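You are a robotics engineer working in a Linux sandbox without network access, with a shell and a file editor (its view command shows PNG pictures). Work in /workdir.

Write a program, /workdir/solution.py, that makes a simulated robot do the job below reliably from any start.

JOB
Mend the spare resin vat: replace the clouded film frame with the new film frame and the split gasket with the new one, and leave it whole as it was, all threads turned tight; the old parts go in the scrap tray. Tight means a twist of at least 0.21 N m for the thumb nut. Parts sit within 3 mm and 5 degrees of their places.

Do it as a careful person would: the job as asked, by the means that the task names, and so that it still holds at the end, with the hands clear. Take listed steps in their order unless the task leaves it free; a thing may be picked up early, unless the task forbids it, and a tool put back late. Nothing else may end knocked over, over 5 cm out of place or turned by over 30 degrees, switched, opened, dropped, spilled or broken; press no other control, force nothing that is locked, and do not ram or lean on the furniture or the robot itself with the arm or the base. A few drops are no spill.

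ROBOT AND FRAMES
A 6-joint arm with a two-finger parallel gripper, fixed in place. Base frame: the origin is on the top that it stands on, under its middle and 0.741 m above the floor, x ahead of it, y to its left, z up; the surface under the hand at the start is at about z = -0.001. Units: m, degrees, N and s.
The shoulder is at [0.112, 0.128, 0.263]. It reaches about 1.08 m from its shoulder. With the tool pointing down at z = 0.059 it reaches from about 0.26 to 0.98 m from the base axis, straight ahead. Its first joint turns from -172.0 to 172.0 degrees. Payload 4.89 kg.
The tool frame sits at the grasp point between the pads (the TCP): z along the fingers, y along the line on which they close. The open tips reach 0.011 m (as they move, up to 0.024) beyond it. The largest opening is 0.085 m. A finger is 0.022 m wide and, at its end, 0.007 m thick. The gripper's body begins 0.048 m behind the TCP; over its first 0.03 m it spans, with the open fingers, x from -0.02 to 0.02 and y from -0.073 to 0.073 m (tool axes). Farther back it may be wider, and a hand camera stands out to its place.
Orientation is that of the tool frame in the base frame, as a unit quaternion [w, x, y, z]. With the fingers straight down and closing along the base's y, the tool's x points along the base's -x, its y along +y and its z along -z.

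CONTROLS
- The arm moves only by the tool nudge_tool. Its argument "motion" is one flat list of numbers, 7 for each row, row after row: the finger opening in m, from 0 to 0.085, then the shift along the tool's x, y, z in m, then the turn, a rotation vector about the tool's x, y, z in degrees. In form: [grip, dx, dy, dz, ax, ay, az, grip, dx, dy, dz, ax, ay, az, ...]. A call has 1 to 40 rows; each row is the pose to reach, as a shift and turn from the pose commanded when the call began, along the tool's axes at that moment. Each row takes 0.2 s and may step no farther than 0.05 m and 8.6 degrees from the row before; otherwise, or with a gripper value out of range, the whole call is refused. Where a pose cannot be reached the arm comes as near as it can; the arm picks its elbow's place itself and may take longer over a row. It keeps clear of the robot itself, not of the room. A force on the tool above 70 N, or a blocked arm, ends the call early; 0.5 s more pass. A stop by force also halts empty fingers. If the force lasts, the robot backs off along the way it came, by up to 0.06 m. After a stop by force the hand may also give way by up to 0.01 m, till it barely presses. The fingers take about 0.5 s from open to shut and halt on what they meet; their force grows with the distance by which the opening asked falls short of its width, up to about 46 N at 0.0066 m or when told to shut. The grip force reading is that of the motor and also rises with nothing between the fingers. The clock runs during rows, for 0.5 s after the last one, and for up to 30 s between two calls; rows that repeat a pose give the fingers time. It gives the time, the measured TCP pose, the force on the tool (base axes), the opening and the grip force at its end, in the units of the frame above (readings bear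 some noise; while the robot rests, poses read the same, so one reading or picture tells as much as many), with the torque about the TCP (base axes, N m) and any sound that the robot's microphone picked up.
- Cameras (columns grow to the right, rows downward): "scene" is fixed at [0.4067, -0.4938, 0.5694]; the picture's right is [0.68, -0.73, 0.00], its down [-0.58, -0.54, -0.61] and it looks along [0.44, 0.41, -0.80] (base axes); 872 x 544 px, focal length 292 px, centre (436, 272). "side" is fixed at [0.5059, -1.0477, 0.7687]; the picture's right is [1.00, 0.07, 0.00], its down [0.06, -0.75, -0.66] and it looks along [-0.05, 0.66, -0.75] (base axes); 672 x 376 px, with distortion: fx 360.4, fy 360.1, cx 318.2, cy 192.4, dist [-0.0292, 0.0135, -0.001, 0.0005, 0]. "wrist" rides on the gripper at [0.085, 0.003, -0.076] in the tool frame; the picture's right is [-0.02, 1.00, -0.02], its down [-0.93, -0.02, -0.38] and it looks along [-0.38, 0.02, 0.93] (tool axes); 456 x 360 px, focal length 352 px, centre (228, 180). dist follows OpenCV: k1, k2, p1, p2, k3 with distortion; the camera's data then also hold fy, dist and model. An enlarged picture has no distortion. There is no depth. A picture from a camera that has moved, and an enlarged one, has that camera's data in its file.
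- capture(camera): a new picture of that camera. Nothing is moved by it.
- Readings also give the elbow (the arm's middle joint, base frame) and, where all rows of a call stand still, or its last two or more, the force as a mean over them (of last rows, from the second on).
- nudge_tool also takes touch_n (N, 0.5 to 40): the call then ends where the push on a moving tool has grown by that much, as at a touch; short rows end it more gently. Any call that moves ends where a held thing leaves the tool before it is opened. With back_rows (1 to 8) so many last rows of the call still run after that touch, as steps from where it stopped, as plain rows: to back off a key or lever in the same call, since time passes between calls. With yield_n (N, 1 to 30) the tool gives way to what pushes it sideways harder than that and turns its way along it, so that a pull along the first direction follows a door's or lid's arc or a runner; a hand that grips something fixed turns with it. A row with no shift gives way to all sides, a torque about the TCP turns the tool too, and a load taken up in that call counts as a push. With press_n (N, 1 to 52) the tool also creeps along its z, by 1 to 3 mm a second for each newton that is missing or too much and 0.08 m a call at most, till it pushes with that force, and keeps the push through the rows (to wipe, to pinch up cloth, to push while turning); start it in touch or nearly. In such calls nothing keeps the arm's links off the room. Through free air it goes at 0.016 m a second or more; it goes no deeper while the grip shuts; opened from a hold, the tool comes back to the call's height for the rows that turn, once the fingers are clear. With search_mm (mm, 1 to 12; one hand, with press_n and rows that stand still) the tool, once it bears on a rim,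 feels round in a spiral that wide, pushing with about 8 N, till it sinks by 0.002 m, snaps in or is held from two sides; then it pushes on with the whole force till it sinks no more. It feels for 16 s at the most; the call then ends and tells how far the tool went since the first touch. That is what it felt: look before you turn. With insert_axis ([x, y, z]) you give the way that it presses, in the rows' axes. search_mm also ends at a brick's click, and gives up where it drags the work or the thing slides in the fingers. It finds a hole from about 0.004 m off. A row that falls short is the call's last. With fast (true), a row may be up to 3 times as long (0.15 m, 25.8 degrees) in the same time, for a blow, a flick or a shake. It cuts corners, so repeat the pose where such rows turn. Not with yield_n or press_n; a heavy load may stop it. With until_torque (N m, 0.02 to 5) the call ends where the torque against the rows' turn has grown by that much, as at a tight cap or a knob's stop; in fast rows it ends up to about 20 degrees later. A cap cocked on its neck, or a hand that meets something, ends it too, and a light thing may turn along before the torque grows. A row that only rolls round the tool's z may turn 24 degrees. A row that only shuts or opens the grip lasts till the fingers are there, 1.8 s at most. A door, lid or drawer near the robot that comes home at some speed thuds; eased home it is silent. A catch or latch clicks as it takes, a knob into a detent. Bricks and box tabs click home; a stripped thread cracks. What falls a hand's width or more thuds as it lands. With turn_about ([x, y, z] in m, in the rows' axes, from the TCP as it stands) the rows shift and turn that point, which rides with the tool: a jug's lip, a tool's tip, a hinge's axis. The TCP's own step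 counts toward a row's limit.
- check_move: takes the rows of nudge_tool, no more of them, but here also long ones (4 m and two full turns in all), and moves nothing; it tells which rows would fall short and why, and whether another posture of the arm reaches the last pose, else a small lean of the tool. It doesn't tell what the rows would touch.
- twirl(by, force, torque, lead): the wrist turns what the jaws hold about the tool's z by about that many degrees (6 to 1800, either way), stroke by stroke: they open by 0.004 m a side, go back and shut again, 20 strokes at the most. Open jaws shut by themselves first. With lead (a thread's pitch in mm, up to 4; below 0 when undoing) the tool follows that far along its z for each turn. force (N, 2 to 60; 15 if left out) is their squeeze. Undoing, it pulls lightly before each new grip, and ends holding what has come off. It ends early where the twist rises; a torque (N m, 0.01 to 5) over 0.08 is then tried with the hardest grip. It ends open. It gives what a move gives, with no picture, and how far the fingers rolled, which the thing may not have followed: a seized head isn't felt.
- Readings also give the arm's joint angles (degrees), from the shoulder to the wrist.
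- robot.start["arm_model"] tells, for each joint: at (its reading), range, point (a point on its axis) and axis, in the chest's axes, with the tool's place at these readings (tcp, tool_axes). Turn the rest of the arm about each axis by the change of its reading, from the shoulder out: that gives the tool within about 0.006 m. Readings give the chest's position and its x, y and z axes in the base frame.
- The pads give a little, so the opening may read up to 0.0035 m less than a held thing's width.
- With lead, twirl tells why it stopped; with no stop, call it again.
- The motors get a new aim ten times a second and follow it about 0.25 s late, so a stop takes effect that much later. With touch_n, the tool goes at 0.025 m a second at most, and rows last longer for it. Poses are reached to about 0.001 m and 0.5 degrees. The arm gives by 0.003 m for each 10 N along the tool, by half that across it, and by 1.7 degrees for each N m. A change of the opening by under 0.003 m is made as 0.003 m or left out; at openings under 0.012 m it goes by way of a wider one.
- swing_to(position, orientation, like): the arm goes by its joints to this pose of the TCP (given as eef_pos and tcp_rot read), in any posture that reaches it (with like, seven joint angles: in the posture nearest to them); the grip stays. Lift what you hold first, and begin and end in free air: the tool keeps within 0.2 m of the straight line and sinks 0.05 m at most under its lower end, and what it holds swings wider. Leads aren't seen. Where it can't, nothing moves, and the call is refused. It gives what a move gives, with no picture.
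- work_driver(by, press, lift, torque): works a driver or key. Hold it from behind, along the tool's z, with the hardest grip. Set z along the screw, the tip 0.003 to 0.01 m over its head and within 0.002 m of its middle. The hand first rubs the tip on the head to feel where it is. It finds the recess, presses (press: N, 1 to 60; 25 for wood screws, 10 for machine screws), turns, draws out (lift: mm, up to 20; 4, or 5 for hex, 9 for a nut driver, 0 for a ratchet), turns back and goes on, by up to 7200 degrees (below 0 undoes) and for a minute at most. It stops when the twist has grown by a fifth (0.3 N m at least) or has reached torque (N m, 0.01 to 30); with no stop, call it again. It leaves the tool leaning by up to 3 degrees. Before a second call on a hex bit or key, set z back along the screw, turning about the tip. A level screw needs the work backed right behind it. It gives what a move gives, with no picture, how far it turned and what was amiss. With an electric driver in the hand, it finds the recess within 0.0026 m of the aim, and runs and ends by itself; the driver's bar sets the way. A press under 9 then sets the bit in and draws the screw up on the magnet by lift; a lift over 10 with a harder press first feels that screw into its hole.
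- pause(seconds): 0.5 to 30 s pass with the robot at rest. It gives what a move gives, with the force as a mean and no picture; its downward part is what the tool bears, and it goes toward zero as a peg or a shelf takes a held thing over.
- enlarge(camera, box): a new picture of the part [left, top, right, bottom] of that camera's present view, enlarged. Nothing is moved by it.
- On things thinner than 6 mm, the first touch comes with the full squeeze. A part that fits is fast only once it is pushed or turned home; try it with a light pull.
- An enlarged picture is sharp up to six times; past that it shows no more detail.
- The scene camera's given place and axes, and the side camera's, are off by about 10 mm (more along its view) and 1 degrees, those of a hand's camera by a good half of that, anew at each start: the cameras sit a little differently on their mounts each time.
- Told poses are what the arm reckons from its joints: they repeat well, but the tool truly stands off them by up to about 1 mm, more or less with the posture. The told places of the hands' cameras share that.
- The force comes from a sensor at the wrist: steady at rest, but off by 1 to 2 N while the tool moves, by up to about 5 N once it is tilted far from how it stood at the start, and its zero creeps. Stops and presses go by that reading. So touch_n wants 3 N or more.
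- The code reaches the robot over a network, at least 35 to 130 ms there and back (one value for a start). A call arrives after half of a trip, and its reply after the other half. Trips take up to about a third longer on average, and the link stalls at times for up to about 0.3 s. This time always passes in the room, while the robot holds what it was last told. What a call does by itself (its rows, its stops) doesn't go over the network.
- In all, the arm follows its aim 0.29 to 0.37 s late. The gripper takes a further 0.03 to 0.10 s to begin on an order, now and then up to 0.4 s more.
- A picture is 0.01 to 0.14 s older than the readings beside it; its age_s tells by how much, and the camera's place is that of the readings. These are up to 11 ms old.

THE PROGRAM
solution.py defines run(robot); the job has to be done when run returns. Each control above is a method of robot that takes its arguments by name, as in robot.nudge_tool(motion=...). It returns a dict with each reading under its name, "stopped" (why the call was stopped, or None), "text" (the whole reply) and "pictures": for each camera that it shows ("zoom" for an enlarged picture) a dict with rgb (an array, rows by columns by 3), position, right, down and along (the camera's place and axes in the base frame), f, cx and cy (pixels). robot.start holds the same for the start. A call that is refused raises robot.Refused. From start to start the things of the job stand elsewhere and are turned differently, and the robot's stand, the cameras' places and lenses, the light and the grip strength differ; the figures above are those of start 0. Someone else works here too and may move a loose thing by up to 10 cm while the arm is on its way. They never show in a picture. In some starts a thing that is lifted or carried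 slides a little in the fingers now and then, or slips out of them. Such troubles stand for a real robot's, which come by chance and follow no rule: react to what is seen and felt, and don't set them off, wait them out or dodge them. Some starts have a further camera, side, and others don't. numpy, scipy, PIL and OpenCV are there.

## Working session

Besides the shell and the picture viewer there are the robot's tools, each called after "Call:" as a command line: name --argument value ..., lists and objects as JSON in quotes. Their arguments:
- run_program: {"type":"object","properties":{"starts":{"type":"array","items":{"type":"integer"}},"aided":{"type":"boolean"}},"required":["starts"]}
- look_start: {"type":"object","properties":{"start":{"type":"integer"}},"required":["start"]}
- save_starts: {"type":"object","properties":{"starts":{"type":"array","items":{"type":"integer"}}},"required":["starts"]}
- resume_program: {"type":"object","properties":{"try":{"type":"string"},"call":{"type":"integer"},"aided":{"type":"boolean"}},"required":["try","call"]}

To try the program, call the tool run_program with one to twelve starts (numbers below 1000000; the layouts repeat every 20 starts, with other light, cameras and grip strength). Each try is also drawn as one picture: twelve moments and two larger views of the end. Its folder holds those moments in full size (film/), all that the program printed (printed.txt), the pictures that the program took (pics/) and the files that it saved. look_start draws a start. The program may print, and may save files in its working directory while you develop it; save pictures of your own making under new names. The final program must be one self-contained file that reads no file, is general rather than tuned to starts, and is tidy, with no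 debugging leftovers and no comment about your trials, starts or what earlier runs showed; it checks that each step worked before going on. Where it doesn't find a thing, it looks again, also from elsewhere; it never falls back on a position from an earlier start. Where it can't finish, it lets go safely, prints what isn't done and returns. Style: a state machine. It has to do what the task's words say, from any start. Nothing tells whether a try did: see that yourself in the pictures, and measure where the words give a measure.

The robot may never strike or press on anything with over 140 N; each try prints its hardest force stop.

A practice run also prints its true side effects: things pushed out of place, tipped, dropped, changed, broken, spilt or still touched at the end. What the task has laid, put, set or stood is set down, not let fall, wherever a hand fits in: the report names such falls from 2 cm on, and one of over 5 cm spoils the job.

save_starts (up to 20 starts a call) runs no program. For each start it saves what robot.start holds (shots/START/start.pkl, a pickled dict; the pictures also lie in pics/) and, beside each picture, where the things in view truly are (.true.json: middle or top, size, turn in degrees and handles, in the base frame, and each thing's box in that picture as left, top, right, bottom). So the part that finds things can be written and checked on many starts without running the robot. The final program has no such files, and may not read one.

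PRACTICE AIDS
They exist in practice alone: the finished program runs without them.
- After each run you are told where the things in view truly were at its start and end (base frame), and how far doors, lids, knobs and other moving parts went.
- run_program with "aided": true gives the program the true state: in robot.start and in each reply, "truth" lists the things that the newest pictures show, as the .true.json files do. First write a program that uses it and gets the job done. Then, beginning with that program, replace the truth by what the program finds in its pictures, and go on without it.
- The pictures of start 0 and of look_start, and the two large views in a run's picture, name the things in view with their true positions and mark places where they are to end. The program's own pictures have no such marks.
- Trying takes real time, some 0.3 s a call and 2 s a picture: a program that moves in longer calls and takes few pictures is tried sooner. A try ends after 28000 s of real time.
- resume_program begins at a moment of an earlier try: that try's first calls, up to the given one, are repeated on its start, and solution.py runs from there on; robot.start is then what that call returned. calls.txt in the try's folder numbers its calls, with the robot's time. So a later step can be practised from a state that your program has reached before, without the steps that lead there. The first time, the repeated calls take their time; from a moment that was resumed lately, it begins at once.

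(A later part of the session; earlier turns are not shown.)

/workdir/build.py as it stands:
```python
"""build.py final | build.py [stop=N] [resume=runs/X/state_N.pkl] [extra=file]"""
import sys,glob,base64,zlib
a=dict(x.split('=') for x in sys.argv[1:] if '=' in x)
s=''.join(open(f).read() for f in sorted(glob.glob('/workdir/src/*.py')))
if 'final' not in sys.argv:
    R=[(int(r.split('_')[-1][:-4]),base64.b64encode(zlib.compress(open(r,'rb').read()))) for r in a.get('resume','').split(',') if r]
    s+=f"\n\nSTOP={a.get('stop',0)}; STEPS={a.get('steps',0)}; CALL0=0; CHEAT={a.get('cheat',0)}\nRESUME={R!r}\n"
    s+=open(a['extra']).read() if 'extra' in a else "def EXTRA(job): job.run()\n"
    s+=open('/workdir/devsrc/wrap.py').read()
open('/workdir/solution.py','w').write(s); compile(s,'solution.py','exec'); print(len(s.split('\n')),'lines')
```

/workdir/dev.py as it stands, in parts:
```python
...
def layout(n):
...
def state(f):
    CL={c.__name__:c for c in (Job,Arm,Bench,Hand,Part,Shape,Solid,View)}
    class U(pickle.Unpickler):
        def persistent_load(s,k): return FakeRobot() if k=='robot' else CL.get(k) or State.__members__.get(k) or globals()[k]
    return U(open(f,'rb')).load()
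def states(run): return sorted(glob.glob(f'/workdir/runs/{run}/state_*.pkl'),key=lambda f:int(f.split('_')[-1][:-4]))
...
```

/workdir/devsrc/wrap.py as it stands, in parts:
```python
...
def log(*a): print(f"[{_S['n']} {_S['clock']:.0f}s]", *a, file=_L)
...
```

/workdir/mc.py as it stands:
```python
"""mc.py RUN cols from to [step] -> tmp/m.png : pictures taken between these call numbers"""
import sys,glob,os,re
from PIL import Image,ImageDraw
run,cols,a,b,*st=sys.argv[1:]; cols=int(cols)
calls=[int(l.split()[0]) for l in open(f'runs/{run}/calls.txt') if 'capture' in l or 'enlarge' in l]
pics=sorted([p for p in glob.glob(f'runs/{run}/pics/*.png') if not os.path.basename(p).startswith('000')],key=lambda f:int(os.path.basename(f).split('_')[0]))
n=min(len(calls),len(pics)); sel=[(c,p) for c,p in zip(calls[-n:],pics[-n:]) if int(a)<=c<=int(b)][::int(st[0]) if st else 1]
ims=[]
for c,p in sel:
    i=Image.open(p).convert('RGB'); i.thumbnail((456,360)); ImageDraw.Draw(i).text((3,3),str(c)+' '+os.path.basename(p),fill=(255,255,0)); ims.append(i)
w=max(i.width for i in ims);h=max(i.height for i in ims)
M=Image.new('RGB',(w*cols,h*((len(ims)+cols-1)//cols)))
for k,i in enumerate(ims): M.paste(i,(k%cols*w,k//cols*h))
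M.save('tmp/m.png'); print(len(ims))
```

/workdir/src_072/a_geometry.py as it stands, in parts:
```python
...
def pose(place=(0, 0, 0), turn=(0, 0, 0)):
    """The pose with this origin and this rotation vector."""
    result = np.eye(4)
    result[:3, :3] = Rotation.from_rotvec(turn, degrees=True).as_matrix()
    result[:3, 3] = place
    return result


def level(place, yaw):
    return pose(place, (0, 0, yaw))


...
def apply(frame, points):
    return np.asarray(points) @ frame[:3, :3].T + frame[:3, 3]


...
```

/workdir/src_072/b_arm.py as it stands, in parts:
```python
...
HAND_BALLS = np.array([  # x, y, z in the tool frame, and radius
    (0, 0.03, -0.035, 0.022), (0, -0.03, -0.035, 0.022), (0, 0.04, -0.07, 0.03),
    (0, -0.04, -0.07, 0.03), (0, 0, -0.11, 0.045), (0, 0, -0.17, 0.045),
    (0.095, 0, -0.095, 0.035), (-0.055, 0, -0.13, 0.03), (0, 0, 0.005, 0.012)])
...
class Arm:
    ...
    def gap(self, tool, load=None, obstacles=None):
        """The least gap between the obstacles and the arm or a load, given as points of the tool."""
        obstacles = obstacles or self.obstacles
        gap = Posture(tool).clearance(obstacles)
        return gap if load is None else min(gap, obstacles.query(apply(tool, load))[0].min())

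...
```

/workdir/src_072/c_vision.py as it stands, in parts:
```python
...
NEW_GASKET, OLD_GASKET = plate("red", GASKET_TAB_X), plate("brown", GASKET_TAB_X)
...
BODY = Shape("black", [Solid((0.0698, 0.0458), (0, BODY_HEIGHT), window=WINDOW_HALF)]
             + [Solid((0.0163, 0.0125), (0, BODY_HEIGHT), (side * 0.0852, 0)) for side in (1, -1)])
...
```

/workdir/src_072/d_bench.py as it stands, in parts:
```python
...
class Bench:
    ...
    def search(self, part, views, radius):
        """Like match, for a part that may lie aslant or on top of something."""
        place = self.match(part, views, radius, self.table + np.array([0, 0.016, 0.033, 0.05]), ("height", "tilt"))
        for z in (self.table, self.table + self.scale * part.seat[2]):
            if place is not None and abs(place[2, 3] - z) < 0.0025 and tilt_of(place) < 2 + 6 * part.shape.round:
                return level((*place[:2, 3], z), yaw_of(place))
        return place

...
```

Call:
run_program --starts '[370,372,373,374,375,376,377,378,379,382,383,385]'

```text
start 370: the program ran to its end; ended at 1231 s after 782 calls; force stops 0; side effects: none; picture: runs/073_start370/film.png
truly, at the start (base frame, m): vat carrier middle [0.589, 0.155, 0.028], turned 39.0 degrees; new film frame middle [0.348, 0.106, 0.008], turned 25.0 degrees; new gasket middle [0.285, 0.242, 0.008], turned 25.0 degrees; vat body middle [0.589, 0.155, 0.03], turned 39.0 degrees; dust cover middle [0.589, 0.155, 0.054], turned 39.0 degrees; thumb nut middle [0.52, 0.099, 0.056], turned 39.0 degrees; thumb nut middle [0.659, 0.211, 0.056], turned -10.0 degrees; clouded film frame middle [0.589, 0.155, 0.019], turned 39.0 degrees; split gasket middle [0.589, 0.155, 0.022], turned 39.0 degrees; scrap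 tray top [0.841, 0.317, 0.002], turned 11.0 degrees
truly, at the end (base frame, m): vat carrier middle [0.587, 0.155, 0.028], turned 38.0 degrees; new film frame middle [0.587, 0.154, 0.019], turned 38.0 degrees; new gasket middle [0.588, 0.155, 0.022], turned 38.0 degrees; vat body middle [0.587, 0.155, 0.03], turned 38.0 degrees; dust cover middle [0.587, 0.155, 0.054], turned 39.0 degrees; thumb nut middle [0.517, 0.1, 0.056], turned -19.0 degrees; thumb nut middle [0.657, 0.21, 0.056], turned -146.0 degrees; clouded film frame middle [0.832, 0.378, 0.012], turned 11.0 degrees; split gasket middle [0.855, 0.257, 0.012], turned -169.0 degrees; scrap tray top [0.842, 0.317, 0.002], turned 11.0 degrees; scrap tray middle [0.842, 0.317, 0.012], turned 11.0 degrees
The vat is mended.
['406:stopped in row 8: the held thing left the tool; th']

start 372: the program ran to its end; ended at 1300 s after 1017 calls; force stops 0; side effects: none; picture: runs/073_start372/film.png
truly, at the start (base frame, m): vat carrier middle [0.183, 0.4, 0.036], turned 60.0 degrees; new film frame middle [0.13, 0.284, 0.015], turned 64.0 degrees; new gasket middle [-0.006, 0.352, 0.011], turned 60.0 degrees; vat body middle [0.182, 0.401, 0.038], turned 60.0 degrees; dust cover middle [0.18, 0.403, 0.061], turned 60.0 degrees; thumb nut middle [0.136, 0.323, 0.065], turned 24.0 degrees; thumb nut middle [0.225, 0.48, 0.064], turned -63.0 degrees; clouded film frame middle [0.183, 0.4, 0.026], turned 60.0 degrees; split gasket middle [0.182, 0.4, 0.029], turned 60.0 degrees; scrap tray top [0.449, 0.762, 0.004], turned 37.0 degrees
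truly, at the end (base frame, m): vat carrier middle [0.172, 0.412, 0.031], turned 61.0 degrees; new film frame middle [0.172, 0.412, 0.021], turned 61.0 degrees; new gasket middle [0.172, 0.413, 0.024], turned 61.0 degrees; vat body middle [0.172, 0.412, 0.033], turned 61.0 degrees; dust cover middle [0.172, 0.413, 0.057], turned 61.0 degrees; thumb nut middle [0.128, 0.334, 0.059], turned -29.0 degrees; thumb nut middle [0.216, 0.491, 0.059], turned -151.0 degrees; clouded film frame middle [0.486, 0.713, 0.015], turned 37.0 degrees; split gasket middle [0.411, 0.812, 0.015], turned 37.0 degrees; scrap tray top [0.449, 0.763, 0.004], turned 37.0 degrees; scrap tray middle [0.449, 0.763, 0.016], turned 37.0 degrees
The vat is mended.

start 373: the program ran to its end; ended at 1153 s after 742 calls; force stops 0; side effects: none; picture: runs/073_start373/film.png
truly, at the start (base frame, m): vat carrier middle [0.16, -0.665, 0.029], turned 119.0 degrees; new film frame middle [0.239, -0.873, 0.009], turned 99.0 degrees; new gasket middle [0.091, -0.895, 0.009], turned 99.0 degrees; vat body middle [0.16, -0.665, 0.031], turned 119.0 degrees; dust cover middle [0.16, -0.665, 0.054], turned 119.0 degrees; thumb nut middle [0.204, -0.742, 0.057], turned 108.0 degrees; thumb nut middle [0.117, -0.587, 0.057], turned 155.0 degrees; clouded film frame middle [0.16, -0.665, 0.02], turned 119.0 degrees; split gasket middle [0.16, -0.665, 0.022], turned 119.0 degrees; scrap tray top [0.182, -0.282, 0.003], turned 99.0 degrees; leaflet middle [-0.127, -0.573, 0.133], turned 98.0 degrees; scrap tray middle [0.182, -0.282, 0.014], turned 99.0 degrees
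truly, at the end (base frame, m): vat carrier middle [0.16, -0.66, 0.029], turned 117.0 degrees; new film frame middle [0.16, -0.661, 0.02], turned 117.0 degrees; new gasket middle [0.16, -0.661, 0.022], turned 117.0 degrees; vat body middle [0.159, -0.66, 0.031], turned 117.0 degrees; dust cover middle [0.159, -0.66, 0.054], turned 117.0 degrees; thumb nut middle [0.2, -0.739, 0.056], turned 173.0 degrees; thumb nut middle [0.12, -0.581, 0.056], turned 91.0 degrees; clouded film frame middle [0.242, -0.273, 0.013], turned 99.0 degrees; split gasket middle [0.12, -0.291, 0.013], turned 99.0 degrees; scrap tray top [0.182, -0.282, 0.003], turned 99.0 degrees; scrap tray middle [0.182, -0.282, 0.013], turned 99.0 degrees
The vat is mended.

start 374: the program ran to its end; ended at 1124 s after 742 calls; force stops 0; side effects: none; picture: runs/073_start374/film.png
truly, at the start (base frame, m): vat carrier middle [0.63, 0.144, 0.027], turned 168.0 degrees; new film frame middle [0.918, 0.033, 0.008], turned 170.0 degrees; new gasket middle [0.891, -0.115, 0.008], turned 170.0 degrees; vat body middle [0.63, 0.144, 0.029], turned 168.0 degrees; dust cover middle [0.63, 0.144, 0.053], turned 168.0 degrees; thumb nut middle [0.716, 0.126, 0.054], turned 168.0 degrees; thumb nut middle [0.544, 0.161, 0.055], turned 3.0 degrees; clouded film frame middle [0.63, 0.144, 0.018], turned 168.0 degrees; split gasket middle [0.63, 0.144, 0.021], turned 168.0 degrees; scrap tray top [0.311, 0.107, 0.002], turned 168.0 degrees; leaflet middle [0.606, -0.259, 0.139], turned 168.0 degrees; scrap tray middle [0.311, 0.107, 0.013], turned 168.0 degrees
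truly, at the end (base frame, m): vat carrier middle [0.629, 0.143, 0.027], turned 168.0 degrees; new film frame middle [0.629, 0.143, 0.018], turned 168.0 degrees; new gasket middle [0.629, 0.143, 0.021], turned 168.0 degrees; vat body middle [0.629, 0.142, 0.029], turned 168.0 degrees; dust cover middle [0.63, 0.143, 0.053], turned 168.0 degrees; thumb nut middle [0.715, 0.124, 0.054], turned 162.0 degrees; thumb nut middle [0.543, 0.162, 0.054], turned -78.0 degrees; clouded film frame middle [0.323, 0.166, 0.012], turned 168.0 degrees; split gasket middle [0.298, 0.047, 0.012], turned 168.0 degrees; scrap tray top [0.311, 0.107, 0.002], turned 168.0 degrees; scrap tray middle [0.311, 0.107, 0.013], turned 168.0 degrees
The vat is mended.
['441:the new gasket does not go into its seat']

start 375: the program ran to its end; ended at 1427 s after 919 calls; force stops 0; side effects: none; picture: runs/073_start375/film.png
truly, at the start (base frame, m): vat carrier middle [0.359, -0.758, 0.037], turned 94.0 degrees; new film frame middle [0.3, -0.806, 0.008], turned 99.0 degrees; new gasket middle [0.152, -0.83, 0.008], turned 99.0 degrees; vat body middle [0.359, -0.759, 0.041], turned 94.0 degrees; dust cover middle [0.359, -0.757, 0.066], turned 94.0 degrees; thumb nut middle [0.366, -0.851, 0.076], turned 24.0 degrees; thumb nut middle [0.353, -0.661, 0.06], turned -178.0 degrees; clouded film frame middle [0.359, -0.76, 0.028], turned 94.0 degrees; split gasket middle [0.359, -0.759, 0.031], turned 94.0 degrees; scrap tray top [0.262, -0.444, 0.001], turned -56.0 degrees; leaflet middle [-0.077, -0.565, 0.128], turned 97.0 degrees; scrap tray middle [0.262, -0.444, 0.012], turned -56.0 degrees
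truly, at the end (base frame, m): vat carrier middle [0.36, -0.757, 0.029], turned 93.0 degrees; new film frame middle [0.359, -0.756, 0.019], turned 93.0 degrees; new gasket middle [0.36, -0.756, 0.022], turned 93.0 degrees; vat body middle [0.36, -0.756, 0.032], turned 92.0 degrees; dust cover middle [0.36, -0.756, 0.057], turned 92.0 degrees; thumb nut middle [0.364, -0.852, 0.059], turned -121.0 degrees; thumb nut middle [0.356, -0.661, 0.059], turned -120.0 degrees; clouded film frame middle [0.207, -0.481, 0.012], turned -57.0 degrees; split gasket middle [0.317, -0.408, 0.012], turned 124.0 degrees; scrap tray top [0.262, -0.444, 0.001], turned -56.0 degrees; scrap tray middle [0.262, -0.444, 0.012], turned -56.0 degrees; leaflet middle [-0.082, -0.565, 0.128], turned 97.0 degrees
The vat is mended.
['489:stopped in row 18: the held thing left the tool; t']

start 376: the program ran to its end; ended at 1101 s after 821 calls; force stops 0; side effects: none; picture: runs/073_start376/film.png
truly, at the start (base frame, m): vat carrier middle [0.11, 0.731, 0.031], turned -121.0 degrees; new film frame middle [0.263, 0.953, 0.01], turned -133.0 degrees; new gasket middle [0.372, 0.85, 0.01], turned -133.0 degrees; vat body middle [0.11, 0.731, 0.034], turned -121.0 degrees; dust cover middle [0.11, 0.731, 0.059], turned -121.0 degrees; thumb nut middle [0.16, 0.812, 0.062], turned -142.0 degrees; thumb nut middle [0.061, 0.649, 0.061], turned -121.0 degrees; clouded film frame middle [0.11, 0.731, 0.021], turned -121.0 degrees; split gasket middle [0.11, 0.731, 0.024], turned -121.0 degrees; scrap tray top [0.002, 0.372, 0.003], turned -127.0 degrees; scrap tray middle [0.002, 0.372, 0.014], turned -127.0 degrees
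truly, at the end (base frame, m): vat carrier middle [0.111, 0.73, 0.031], turned -121.0 degrees; new film frame middle [0.111, 0.73, 0.021], turned -121.0 degrees; new gasket middle [0.111, 0.729, 0.024], turned -121.0 degrees; vat body middle [0.112, 0.73, 0.033], turned -121.0 degrees; dust cover middle [0.111, 0.73, 0.059], turned -121.0 degrees; thumb nut middle [0.16, 0.811, 0.061], turned 53.0 degrees; thumb nut middle [0.061, 0.648, 0.061], turned 40.0 degrees; clouded film frame middle [0.055, 0.333, 0.014], turned -127.0 degrees; split gasket middle [-0.05, 0.41, 0.014], turned -127.0 degrees; scrap tray top [0.002, 0.372, 0.003], turned -127.0 degrees; scrap tray middle [0.002, 0.372, 0.014], turned -127.0 degrees
The vat is mended.

start 377: the program ran to its end; ended at 1139 s after 743 calls; force stops 0; side effects: none; picture: runs/073_start377/film.png
truly, at the start (base frame, m): vat carrier middle [0.621, 0.143, 0.022], turned -159.0 degrees; new film frame middle [0.894, 0.155, 0.002], turned -173.0 degrees; new gasket middle [0.914, 0.007, 0.002], turned -173.0 degrees; vat body middle [0.621, 0.143, 0.025], turned -159.0 degrees; dust cover middle [0.621, 0.143, 0.049], turned -159.0 degrees; thumb nut middle [0.707, 0.176, 0.053], turned 116.0 degrees; thumb nut middle [0.534, 0.11, 0.053], turned 126.0 degrees; clouded film frame middle [0.621, 0.143, 0.013], turned -159.0 degrees; split gasket middle [0.621, 0.143, 0.016], turned -159.0 degrees; scrap tray top [0.299, 0.159, -0.005], turned 169.0 degrees; leaflet middle [0.45, -0.172, 0.12], turned 167.0 degrees; scrap tray middle [0.299, 0.159, 0.006], turned 169.0 degrees
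truly, at the end (base frame, m): vat carrier middle [0.62, 0.143, 0.022], turned -159.0 degrees; new film frame middle [0.62, 0.143, 0.013], turned -159.0 degrees; new gasket middle [0.62, 0.144, 0.016], turned -159.0 degrees; vat body middle [0.62, 0.143, 0.024], turned -159.0 degrees; dust cover middle [0.62, 0.144, 0.049], turned -159.0 degrees; thumb nut middle [0.707, 0.177, 0.051], turned 4.0 degrees; thumb nut middle [0.533, 0.11, 0.051], turned 7.0 degrees; clouded film frame middle [0.311, 0.222, 0.006], turned 169.0 degrees; split gasket middle [0.287, 0.096, 0.006], turned -11.0 degrees; scrap tray top [0.299, 0.159, -0.005], turned 169.0 degrees; scrap tray middle [0.299, 0.159, 0.006], turned 169.0 degrees; leaflet middle [0.45, -0.172, 0.12], turned 167.0 degrees
The vat is mended.
['439:the new gasket does not go into its seat']

start 378: the program ran to its end; ended at 1150 s after 805 calls; force stops 0; side effects: none; picture: runs/073_start378/film.png
truly, at the start (base frame, m): vat carrier middle [0.119, -0.628, 0.027], turned 120.0 degrees; new film frame middle [0.158, -0.901, 0.008], turned 98.0 degrees; new gasket middle [0.009, -0.924, 0.008], turned 98.0 degrees; vat body middle [0.119, -0.628, 0.03], turned 120.0 degrees; dust cover middle [0.119, -0.628, 0.052], turned 120.0 degrees; thumb nut middle [0.162, -0.703, 0.054], turned 120.0 degrees; thumb nut middle [0.075, -0.553, 0.054], turned 120.0 degrees; clouded film frame middle [0.119, -0.628, 0.018], turned 120.0 degrees; split gasket middle [0.119, -0.628, 0.021], turned 120.0 degrees; scrap tray top [0.126, -0.298, 0.002], turned 83.0 degrees; scrap tray middle [0.126, -0.298, 0.012], turned 83.0 degrees
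truly, at the end (base frame, m): vat carrier middle [0.121, -0.627, 0.027], turned 120.0 degrees; new film frame middle [0.121, -0.627, 0.018], turned 120.0 degrees; new gasket middle [0.12, -0.627, 0.021], turned 120.0 degrees; vat body middle [0.121, -0.627, 0.03], turned 120.0 degrees; dust cover middle [0.121, -0.627, 0.052], turned 120.0 degrees; thumb nut middle [0.163, -0.702, 0.054], turned -17.0 degrees; thumb nut middle [0.078, -0.552, 0.054], turned 60.0 degrees; clouded film frame middle [0.187, -0.306, 0.012], turned -97.0 degrees; split gasket middle [0.068, -0.291, 0.012], turned 83.0 degrees; scrap tray top [0.126, -0.299, 0.002], turned 83.0 degrees; scrap tray middle [0.126, -0.299, 0.012], turned 83.0 degrees
The vat is mended.
['434:the fingers did not get the new frame']

start 379: the program ran to its end; ended at 1100 s after 682 calls; force stops 0; side effects: none; picture: runs/073_start379/film.png
truly, at the start (base frame, m): vat carrier middle [0.395, -0.533, 0.028], turned 103.0 degrees; new film frame middle [0.443, -0.802, 0.008], turned 91.0 degrees; new gasket middle [0.293, -0.805, 0.008], turned 91.0 degrees; vat body middle [0.395, -0.533, 0.03], turned 103.0 degrees; dust cover middle [0.395, -0.533, 0.054], turned 103.0 degrees; thumb nut middle [0.416, -0.621, 0.057], turned 175.0 degrees; thumb nut middle [0.373, -0.444, 0.057], turned 30.0 degrees; clouded film frame middle [0.395, -0.533, 0.018], turned 103.0 degrees; split gasket middle [0.395, -0.533, 0.021], turned 103.0 degrees; scrap tray top [0.244, -0.228, 0.001], turned 101.0 degrees; scrap tray middle [0.244, -0.228, 0.011], turned 101.0 degrees
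truly, at the end (base frame, m): vat carrier middle [0.394, -0.532, 0.028], turned 104.0 degrees; new film frame middle [0.394, -0.532, 0.018], turned 103.0 degrees; new gasket middle [0.394, -0.532, 0.021], turned 104.0 degrees; vat body middle [0.393, -0.532, 0.03], turned 103.0 degrees; dust cover middle [0.394, -0.533, 0.054], turned 104.0 degrees; thumb nut middle [0.415, -0.62, 0.056], turned 163.0 degrees; thumb nut middle [0.373, -0.443, 0.056], turned 15.0 degrees; clouded film frame middle [0.231, -0.164, 0.011], turned -169.0 degrees; split gasket middle [0.255, -0.289, 0.011], turned 11.0 degrees; scrap tray top [0.243, -0.226, 0.001], turned 101.0 degrees; scrap tray middle [0.243, -0.226, 0.011], turned 101.0 degrees
The vat is mended.

start 382: the program ran to its end; ended at 1200 s after 913 calls; force stops 0; side effects: none; picture: runs/073_start382/film.png
truly, at the start (base frame, m): vat carrier middle [0.287, 0.6, 0.025], turned -99.0 degrees; new film frame middle [0.339, 0.765, 0.004], turned -111.0 degrees; new gasket middle [0.478, 0.711, 0.004], turned -111.0 degrees; vat body middle [0.287, 0.6, 0.027], turned -99.0 degrees; dust cover middle [0.287, 0.599, 0.051], turned -99.0 degrees; thumb nut middle [0.301, 0.687, 0.054], turned -99.0 degrees; thumb nut middle [0.273, 0.512, 0.052], turned 57.0 degrees; clouded film frame middle [0.287, 0.6, 0.016], turned -99.0 degrees; split gasket middle [0.287, 0.6, 0.019], turned -99.0 degrees; scrap tray top [0.051, 0.353, -0.002], turned -139.0 degrees; leaflet middle [0.44, 0.318, 0.118], turned -123.0 degrees
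truly, at the end (base frame, m): vat carrier middle [0.287, 0.599, 0.024], turned -98.0 degrees; new film frame middle [0.287, 0.6, 0.015], turned -98.0 degrees; new gasket middle [0.287, 0.6, 0.017], turned -98.0 degrees; vat body middle [0.286, 0.6, 0.026], turned -98.0 degrees; dust cover middle [0.286, 0.599, 0.049], turned -99.0 degrees; thumb nut middle [0.299, 0.686, 0.051], turned -52.0 degrees; thumb nut middle [0.274, 0.511, 0.051], turned 91.0 degrees; clouded film frame middle [0.093, 0.306, 0.008], turned -139.0 degrees; split gasket middle [0.012, 0.397, 0.008], turned -139.0 degrees; scrap tray top [0.051, 0.352, -0.002], turned -139.0 degrees; scrap tray middle [0.051, 0.352, 0.01], turned -139.0 degrees
The vat is mended.

start 383: the program ran to its end; ended at 1228 s after 936 calls; force stops 0; side effects: none; picture: runs/073_start383/film.png
truly, at the start (base frame, m): vat carrier middle [0.518, 0.028, 0.03], turned 10.0 degrees; new film frame middle [0.372, 0.051, 0.009], turned 3.0 degrees; new gasket middle [0.363, 0.201, 0.009], turned 3.0 degrees; vat body middle [0.518, 0.028, 0.032], turned 10.0 degrees; dust cover middle [0.518, 0.028, 0.056], turned 10.0 degrees; thumb nut middle [0.428, 0.013, 0.06], turned 167.0 degrees; thumb nut middle [0.608, 0.044, 0.059], turned -29.0 degrees; clouded film frame middle [0.518, 0.028, 0.02], turned 10.0 degrees; split gasket middle [0.518, 0.028, 0.023], turned 10.0 degrees; scrap tray top [0.879, 0.179, 0.002], turned 4.0 degrees; leaflet middle [0.431, 0.396, 0.138], turned -2.0 degrees
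truly, at the end (base frame, m): vat carrier middle [0.518, 0.028, 0.029], turned 10.0 degrees; new film frame middle [0.518, 0.028, 0.019], turned 9.0 degrees; new gasket middle [0.518, 0.027, 0.022], turned 9.0 degrees; vat body middle [0.517, 0.028, 0.031], turned 10.0 degrees; dust cover middle [0.518, 0.029, 0.055], turned 10.0 degrees; thumb nut middle [0.428, 0.012, 0.057], turned 90.0 degrees; thumb nut middle [0.607, 0.043, 0.057], turned -96.0 degrees; clouded film frame middle [0.876, 0.242, 0.012], turned 4.0 degrees; split gasket middle [0.884, 0.117, 0.012], turned 4.0 degrees; scrap tray top [0.879, 0.179, 0.002], turned 4.0 degrees; scrap tray middle [0.879, 0.179, 0.012], turned 4.0 degrees
The vat is mended.
['771:the fingers did not get the dust cover']

start 385: the program ran to its end; ended at 1203 s after 852 calls; force stops 0; side effects: none; picture: runs/073_start385/film.png
truly, at the start (base frame, m): vat carrier middle [0.501, -0.125, 0.024], turned -9.0 degrees; new film frame middle [0.344, -0.032, 0.004], turned -7.0 degrees; new gasket middle [0.363, 0.117, 0.004], turned -7.0 degrees; vat body middle [0.501, -0.125, 0.026], turned -9.0 degrees; dust cover middle [0.502, -0.125, 0.049], turned -9.0 degrees; thumb nut middle [0.416, -0.111, 0.053], turned -43.0 degrees; thumb nut middle [0.587, -0.138, 0.05], turned -9.0 degrees; clouded film frame middle [0.501, -0.125, 0.015], turned -9.0 degrees; split gasket middle [0.501, -0.125, 0.018], turned -9.0 degrees; scrap tray top [0.863, -0.032, -0.003], turned 4.0 degrees; leaflet middle [0.655, 0.295, 0.131], turned -7.0 degrees; scrap tray middle [0.863, -0.032, 0.009], turned 4.0 degrees
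truly, at the end (base frame, m): vat carrier middle [0.498, -0.125, 0.023], turned -12.0 degrees; new film frame middle [0.499, -0.125, 0.014], turned -12.0 degrees; new gasket middle [0.499, -0.124, 0.017], turned -11.0 degrees; vat body middle [0.498, -0.124, 0.025], turned -11.0 degrees; dust cover middle [0.498, -0.124, 0.048], turned -11.0 degrees; thumb nut middle [0.413, -0.107, 0.05], turned -28.0 degrees; thumb nut middle [0.583, -0.142, 0.05], turned -2.0 degrees; clouded film frame middle [0.859, 0.028, 0.008], turned 4.0 degrees; split gasket middle [0.869, -0.091, 0.008], turned 5.0 degrees; scrap tray top [0.864, -0.032, -0.003], turned 4.0 degrees; scrap tray middle [0.864, -0.032, 0.009], turned 4.0 degrees; leaflet middle [0.655, 0.295, 0.131], turned -7.0 degrees
The vat is mended.
['98:stopped in row 5: the held thing left the tool; th', '763:the dust cover is not in its seat']
```

```bash
cd /workdir; W=150 ./lg 073_start375 0 919 "plan|SETB|left the" | cut -c1-140; W=150 ./lg 073_start375 489 540 "found"; echo; W=130 ./lg 073_start385 715 765 "found|SETB|lowered|press|touch"; python3 - <<'E'
import re
for l in open('runs/073_start375/log.txt'):
    m=re.search(r'\. n (\d+) +\[(.*?)\] j6 \S+ F \[(.*?)\]',l)
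    if m:
        F=[float(x) for x in m[3].split(',')]; p=[float(x) for x in m[2].split(',')]
        if (F[0]**2+F[1]**2)**.5>2.5 and p[0]<0.2: print(re.sub(' +',' ',l)[:120])
E
```

```text
[80 82s] plan dust cover grip (0.0,0.0,37.9 y0.0 t0.0) goal (388.3,-171.6,-2.7 y94.0 t0.0) strain [0.0, 0.0]
[111 132s] plan new frame grip (0.0,60.1,29.9 y0.0 t0.0) goal (299.3,-805.7,-2.7 y99.4 t0.0) strain [0.0, 0.0]
[181 252s] plan vat body grip (-48.3,44.5,33.1 y0.0 t0.0) goal (413.3,-666.6,14.5 y95.8 t0.0) strain [0.0, 0.0]
[265 359s] plan thumb nut grip (0.0,0.0,29.9 y0.0 t0.0) goal (402.0,-570.6,49.9 y95.8 t0.0) strain [0.0, 0.0]
[324 454s] plan thumb nut grip (0.0,0.0,29.9 y0.0 t0.0) goal (288.3,-666.6,-2.7 y-37.6 t0.0) strain [np.float64(0.9), 0.0]
[349 492s] plan thumb nut grip (0.0,0.0,29.9 y0.0 t0.0) goal (423.6,-759.8,49.9 y95.8 t0.0) strain [0.0, 0.0]
[394 562s] plan thumb nut grip (0.0,0.0,29.9 y0.0 t0.0) goal (298.3,-611.6,-2.7 y-40.5 t0.0) strain [np.float64(0.9), 0.0]
[413 594s] plan vat body grip (0.0,44.5,43.8 y0.0 t0.0) goal (93.3,-616.6,-2.7 y116.6 t0.0) strain [0.0, np.float64(2.31)]
[444 656s] plan split gasket grip (41.8,60.1,30.9 y0.0 t0.0) goal (316.7,-407.6,0.3 y123.8 t0.0) strain [0.0, 0.0]
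[481 724s] plan clouded frame grip (0.0,60.1,30.9 y0.0 t0.0) goal (206.8,-480.6,0.3 y-56.3 t0.0) strain [0.0, np.float64(0.2)]
[489 740s] . n 22 {'touch_n': 7} [0.3534, -0.6731, 0.109] j6 6.5 F [-1.3, 0.5, -0.7] T [-0.1, -0.18, 0.0] w 0.0 stopped in row 18: the held 
[489 740s] SETBACK scrap stopped in row 18: the held thing left the tool; the commanded pose is now the measured one
[520 785s] plan clouded frame grip (0.0,60.1,30.9 y0.0 t0.0) goal (206.8,-480.8,0.3 y-56.3 t0.0) strain [0.0, np.float64(0.2)]
[558 846s] plan new frame grip (0.0,60.1,30.9 y0.0 t0.0) goal (413.0,-665.1,8.1 y96.7 t0.0) strain [0.0, 0.0]
[596 901s] plan new gasket grip (41.8,60.1,30.9 y0.0 t0.0) goal (413.0,-665.1,11.3 y96.7 t0.0) strain [np.float64(2.38), 0.0]
[637 972s] plan vat body grip (0.0,44.5,43.8 y0.0 t0.0) goal (413.0,-665.1,14.5 y96.7 t0.0) strain [np.float64(2.32), 0.0]
[675 1030s] plan thumb nut grip (-0.0,0.0,29.9 y90.0 t0.0) goal (401.8,-570.3,49.9 y6.7 t0.0) strain [0.0, 0.0]
[746 1151s] plan thumb nut grip (0.0,0.0,29.9 y0.0 t0.0) goal (424.2,-759.9,49.9 y96.7 t0.0) strain [0.0, 0.0]
[823 1284s] plan vat body grip (-48.3,-44.5,43.8 y0.0 t0.0) goal (359.5,-761.3,14.5 y94.0 t0.0) strain [0.0, 0.0]
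[872 1353s] plan dust cover grip (0.0,0.0,37.9 y0.0 t0.0) goal (358.6,-755.9,43.5 y92.3 t0.0) strain [0.0, 0.0]
[518 785s] found clouded frame (412.1,-664.4,8.1 y96.6 t0.0) 

[719 1015s] found vat body (498.1,-122.4,8.4 y169.9 t0.0) 
[726 1023s] found vat body (498.0,-122.4,8.4 y169.9 t0.0) 
[734 1036s] found dust cover (159.9,366.1,-7.2 y-149.6 t0.0) 
[743 1044s] . n 8 {'touch_n': 6} [0.1599, 0.3659, 0.0293] j6 23.7 F [0.1, -0.2, 0.7] T [0.0, 0.05, 0.02] w 0.0231 
[746 1051s] . n 22 {'touch_n': 7} [0.1598, 0.3663, 0.1165] j6 23.5 F [-0.2, -0.4, -0.8] T [0.03, 0.0, 0.0] w 0.0132 
[751 1062s] . n 15 {'touch_n': 4} [0.4989, -0.1222, 0.0747] j6 -22.6 F [-0.7, -0.7, 0.1] T [0.04, 0.02, 0.05] w 0.0132 TOUCH r13
[752 1063s] . n 4 {'touch_n': 4} [0.4987, -0.1223, 0.0743] j6 -22.6 F [0.1, -0.9, -0.2] T [0.04, 0.06, 0.05] w 0.0132 TOUCH r2
[752 1063s] lowered dust cover 2.8
[753 1076s] . n 3 {'press_n': 4, 'search_mm': 5} [0.4971, -0.124, 0.0711] j6 -20.6 F [-0.71, -0.61, 2.79] T [-0.06, 0.05, 0.17] w 
[754 1077s] . n 3 {'touch_n': 4} [0.4971, -0.124, 0.071] j6 -21.1 F [-0.1, -1.0, 0.9] T [-0.03, 0.17, 0.06] w 0.0132 TOUCH r2
[754 1077s] lowered dust cover -0.5
[763 1090s] found dust cover (497.1,-124.2,34.7 y168.4 t0.0) 
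[763 1090s] SETBACK put_on the dust cover is not in its seat
```

```bash
cd /workdir && grep -h " plan " runs/07[023]_start*/log.txt | sed 's/np.float64//g' | python3 -c "
import sys,re,collections
C=collections.Counter()
for l in sys.stdin:
    s=[float(x) for x in re.findall(r'[\d.]+',l.split('strain')[1])]
    if max(s)>1.5: C[(l.split('plan')[1].split('grip')[0].strip(),re.search(r't([\d.]+)\)',l)[1],round(s[0],1),round(s[1],1))]+=1
print(sorted(C.items()))"; W=150 ./lg 072_start355 380 640 "plan (vat body|new gasket)"; cat > tmp/t73.py <<'E'
from dev import *
S=states('073_start375'); j=state(S[2]); b=j.bench; L=b.leaflet
print('leaflet foot',L[L[:,2]<L[:,2].min()+.001][[0,-1]],'top',L[L[:,2]>L[:,2].max()-.001][[0,-1]])
for name,place,hold in (('body',level((.0933,-.6166,-.0027),116.6),(0,.0445,.0438)),('gasket',b.new_gasket.place,(.0418,.0601,.0309))):
    tool=place@pose(hold)@pose(turn=(180,0,0))
    print(name,j.arm.gap(tool), (cKDTree(L).query(apply(tool,HAND_BALLS[:,:3]))[0]-HAND_BALLS[:,3]).round(3), 'part',cKDTree(L).query(apply(place,b.scale*(BODY if name=='body' else NEW_GASKET).points))[0].min())
print(layout(15)['leaflet'])
E
./py tmp/t73.py; python3 mc.py 073_start375 4 395 640 4
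```

```text
[(('clouded frame', '12.0', 0.0, 1.9), 1), (('clouded frame', '12.0', 0.0, 2.0), 1), (('clouded frame', '12.0', 0.0, 2.3), 1), (('dust cover', '0.0', 0.0, 2.9), 1), (('dust cover', '0.0', 0.0, 3.5), 1), (('dust cover', '0.0', 1.7, 0.0), 1), (('dust cover', '0.0', 3.0, 0.0), 1), (('dust cover', '0.0', 3.5, 0.0), 1), (('new gasket', '0.0', 2.2, 0.0), 1), (('new gasket', '0.0', 2.4, 0.0), 4), (('new gasket', '0.0', 2.6, 0.0), 1), (('new gasket', '0.0', 2.7, 0.0), 1), (('vat body', '0.0', 0.0, 2.3), 1), (('vat body', '0.0', 0.0, 2.4), 1), (('vat body', '0.0', 2.3, 0.0), 1), (('vat body', '0.0', 2.4, 0.0), 1)]
[512 754s] plan new gasket grip (41.7,59.9,30.9 y0.0 t0.0) goal (408.2,-654.2,10.9 y93.3 t0.0) strain [np.float64(2.39), 0.0]
[550 809s] plan vat body grip (0.0,44.4,43.7 y0.0 t0.0) goal (408.2,-654.2,14.1 y93.3 t0.0) strain [np.float64(2.39), 0.0]
leaflet foot [[ 0.0624 -0.897   0.0046]
 [-0.0127 -0.3623  0.0046]] top [[-0.0901 -0.9185  0.2846]
 [-0.1652 -0.3837  0.2846]]
body 0.011976644836509155 [0.061 0.012 0.079 0.012 0.05  0.079 0.026 0.09  0.027] part 0.007686500042102464
gasket 0.0108029759800823 [0.064 0.012 0.082 0.012 0.051 0.08  0.052 0.077 0.029] part 0.03426276843093044
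10Traceback (most recent call last):
  File "/workdir/tmp/t73.py", line 7, in <module>
    print(layout(15)['leaflet'])
          ~~~~~~~~~~^^^^^^^^^^^
KeyError: 'leaflet'
```

View /workdir/tmp/m.png

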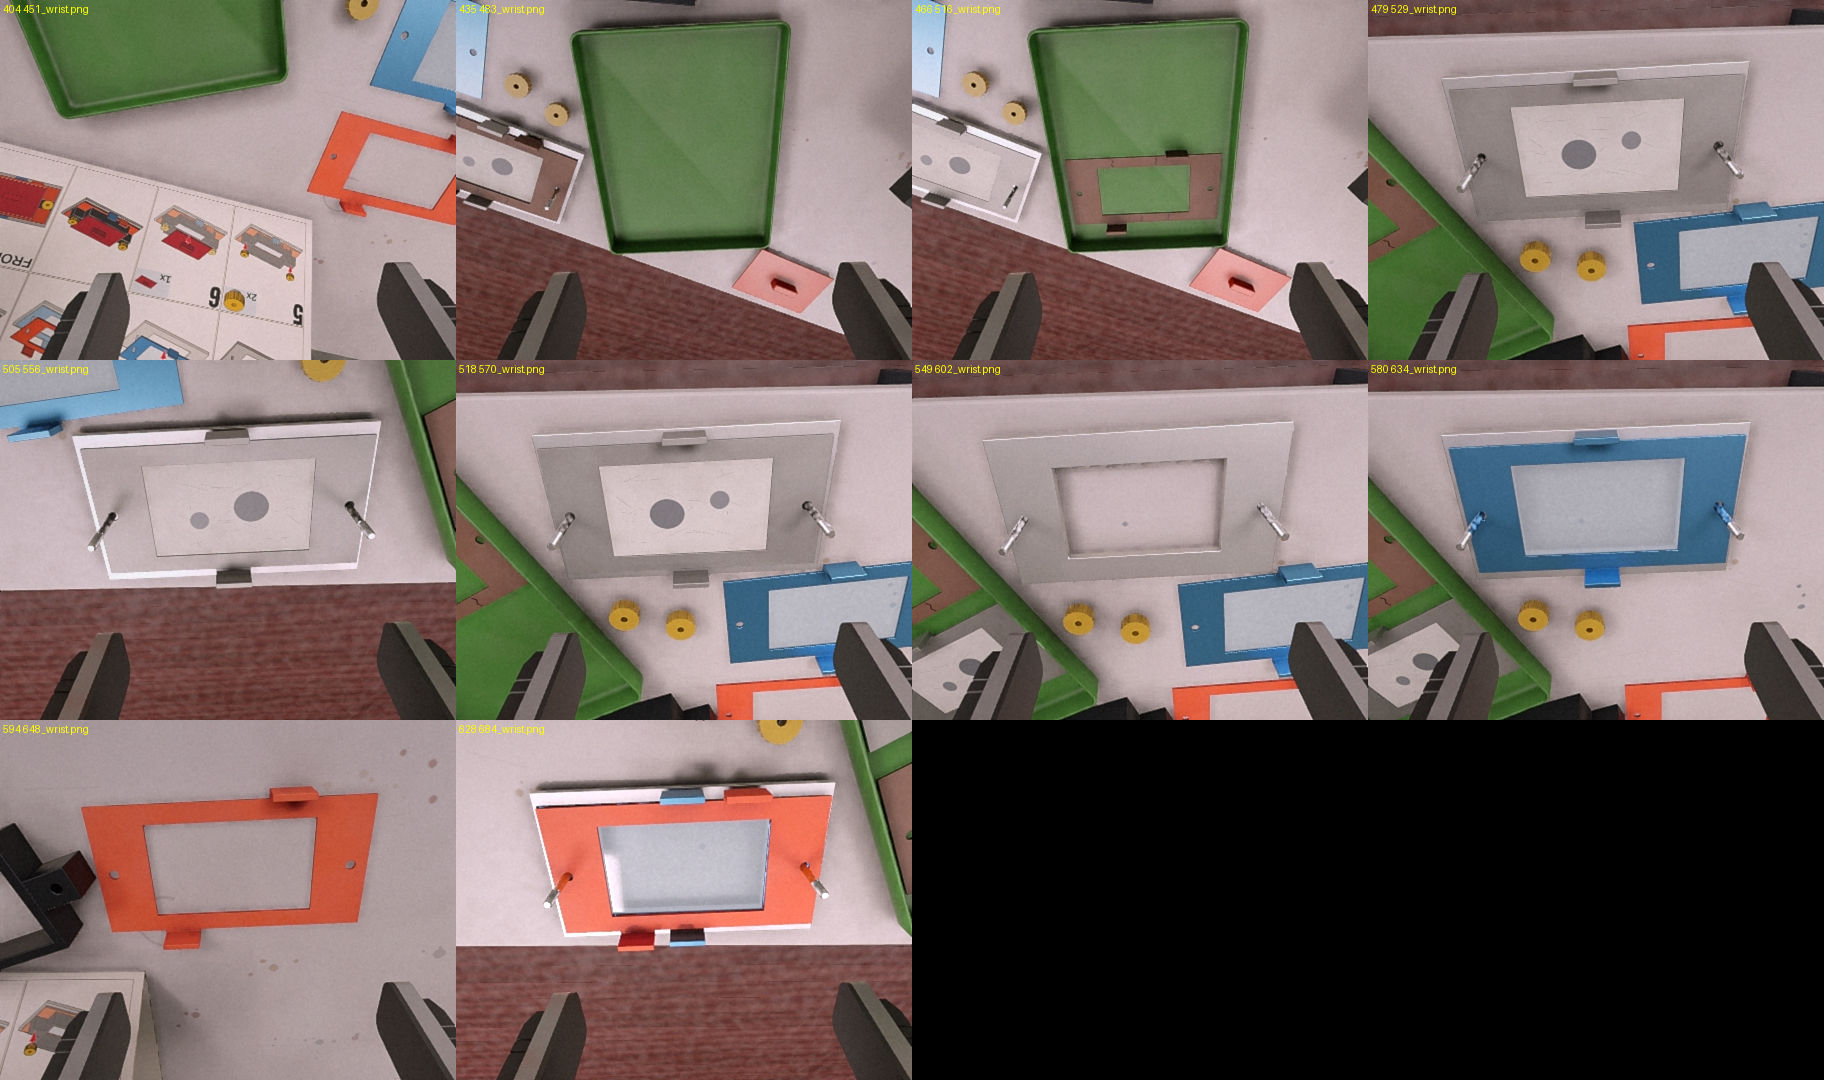

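```bash
cd /workdir && python3 build.py final && cp solution.py tmp/final_074.py; awk 'length>118' solution.py | wc -l; python3 - <<'E'
import ast,re
s=open('/workdir/solution.py').read(); t=ast.parse(s)
names=[n.name for n in ast.walk(t) if isinstance(n,(ast.FunctionDef,ast.ClassDef))]+[x.id for n in t.body if isinstance(n,ast.Assign) for tg in n.targets for x in ast.walk(tg) if isinstance(x,ast.Name)]
print('unused:',[n for n in names if len(re.findall(r'\b'+n+r'\b',s))<2])
print([l for l in s.split('\n') if re.search(r'open\(|pickle|truth|print\(',l)])
E
sed -n 1,30p solution.py
```

```text
1588 lines
0
unused: ['__post_init__']
['            print("The vat is mended.")', '        print(f"Stopped: {self.setbacks[-1]}. Not done: {\', \'.join(state.value for state in undone)}.")']
"""Mend the spare resin vat: swap its film frame and gasket and close it up again.

The job is a state machine (class Job). Hand handles the parts, Arm does the moving, and Bench keeps
track of where the things are. Poses are 4 x 4 matrices in the base frame; lengths are in metres,
angles in degrees.
"""
import itertools
from contextlib import suppress
from dataclasses import dataclass, replace
from enum import Enum
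from functools import partial

import cv2
import numpy as np
from scipy import ndimage
from scipy.spatial import cKDTree
from scipy.spatial.transform import Rotation

UP = np.array([0.0, 0.0, 1.0])
SIDES = np.array([(1, 0), (-1, 0), (0, 1), (0, -1)])


class Setback(Exception):
    """A step did not work, and may be tried again."""


class DeadEnd(Setback):
    """A step did not work, and trying again would not help."""
```

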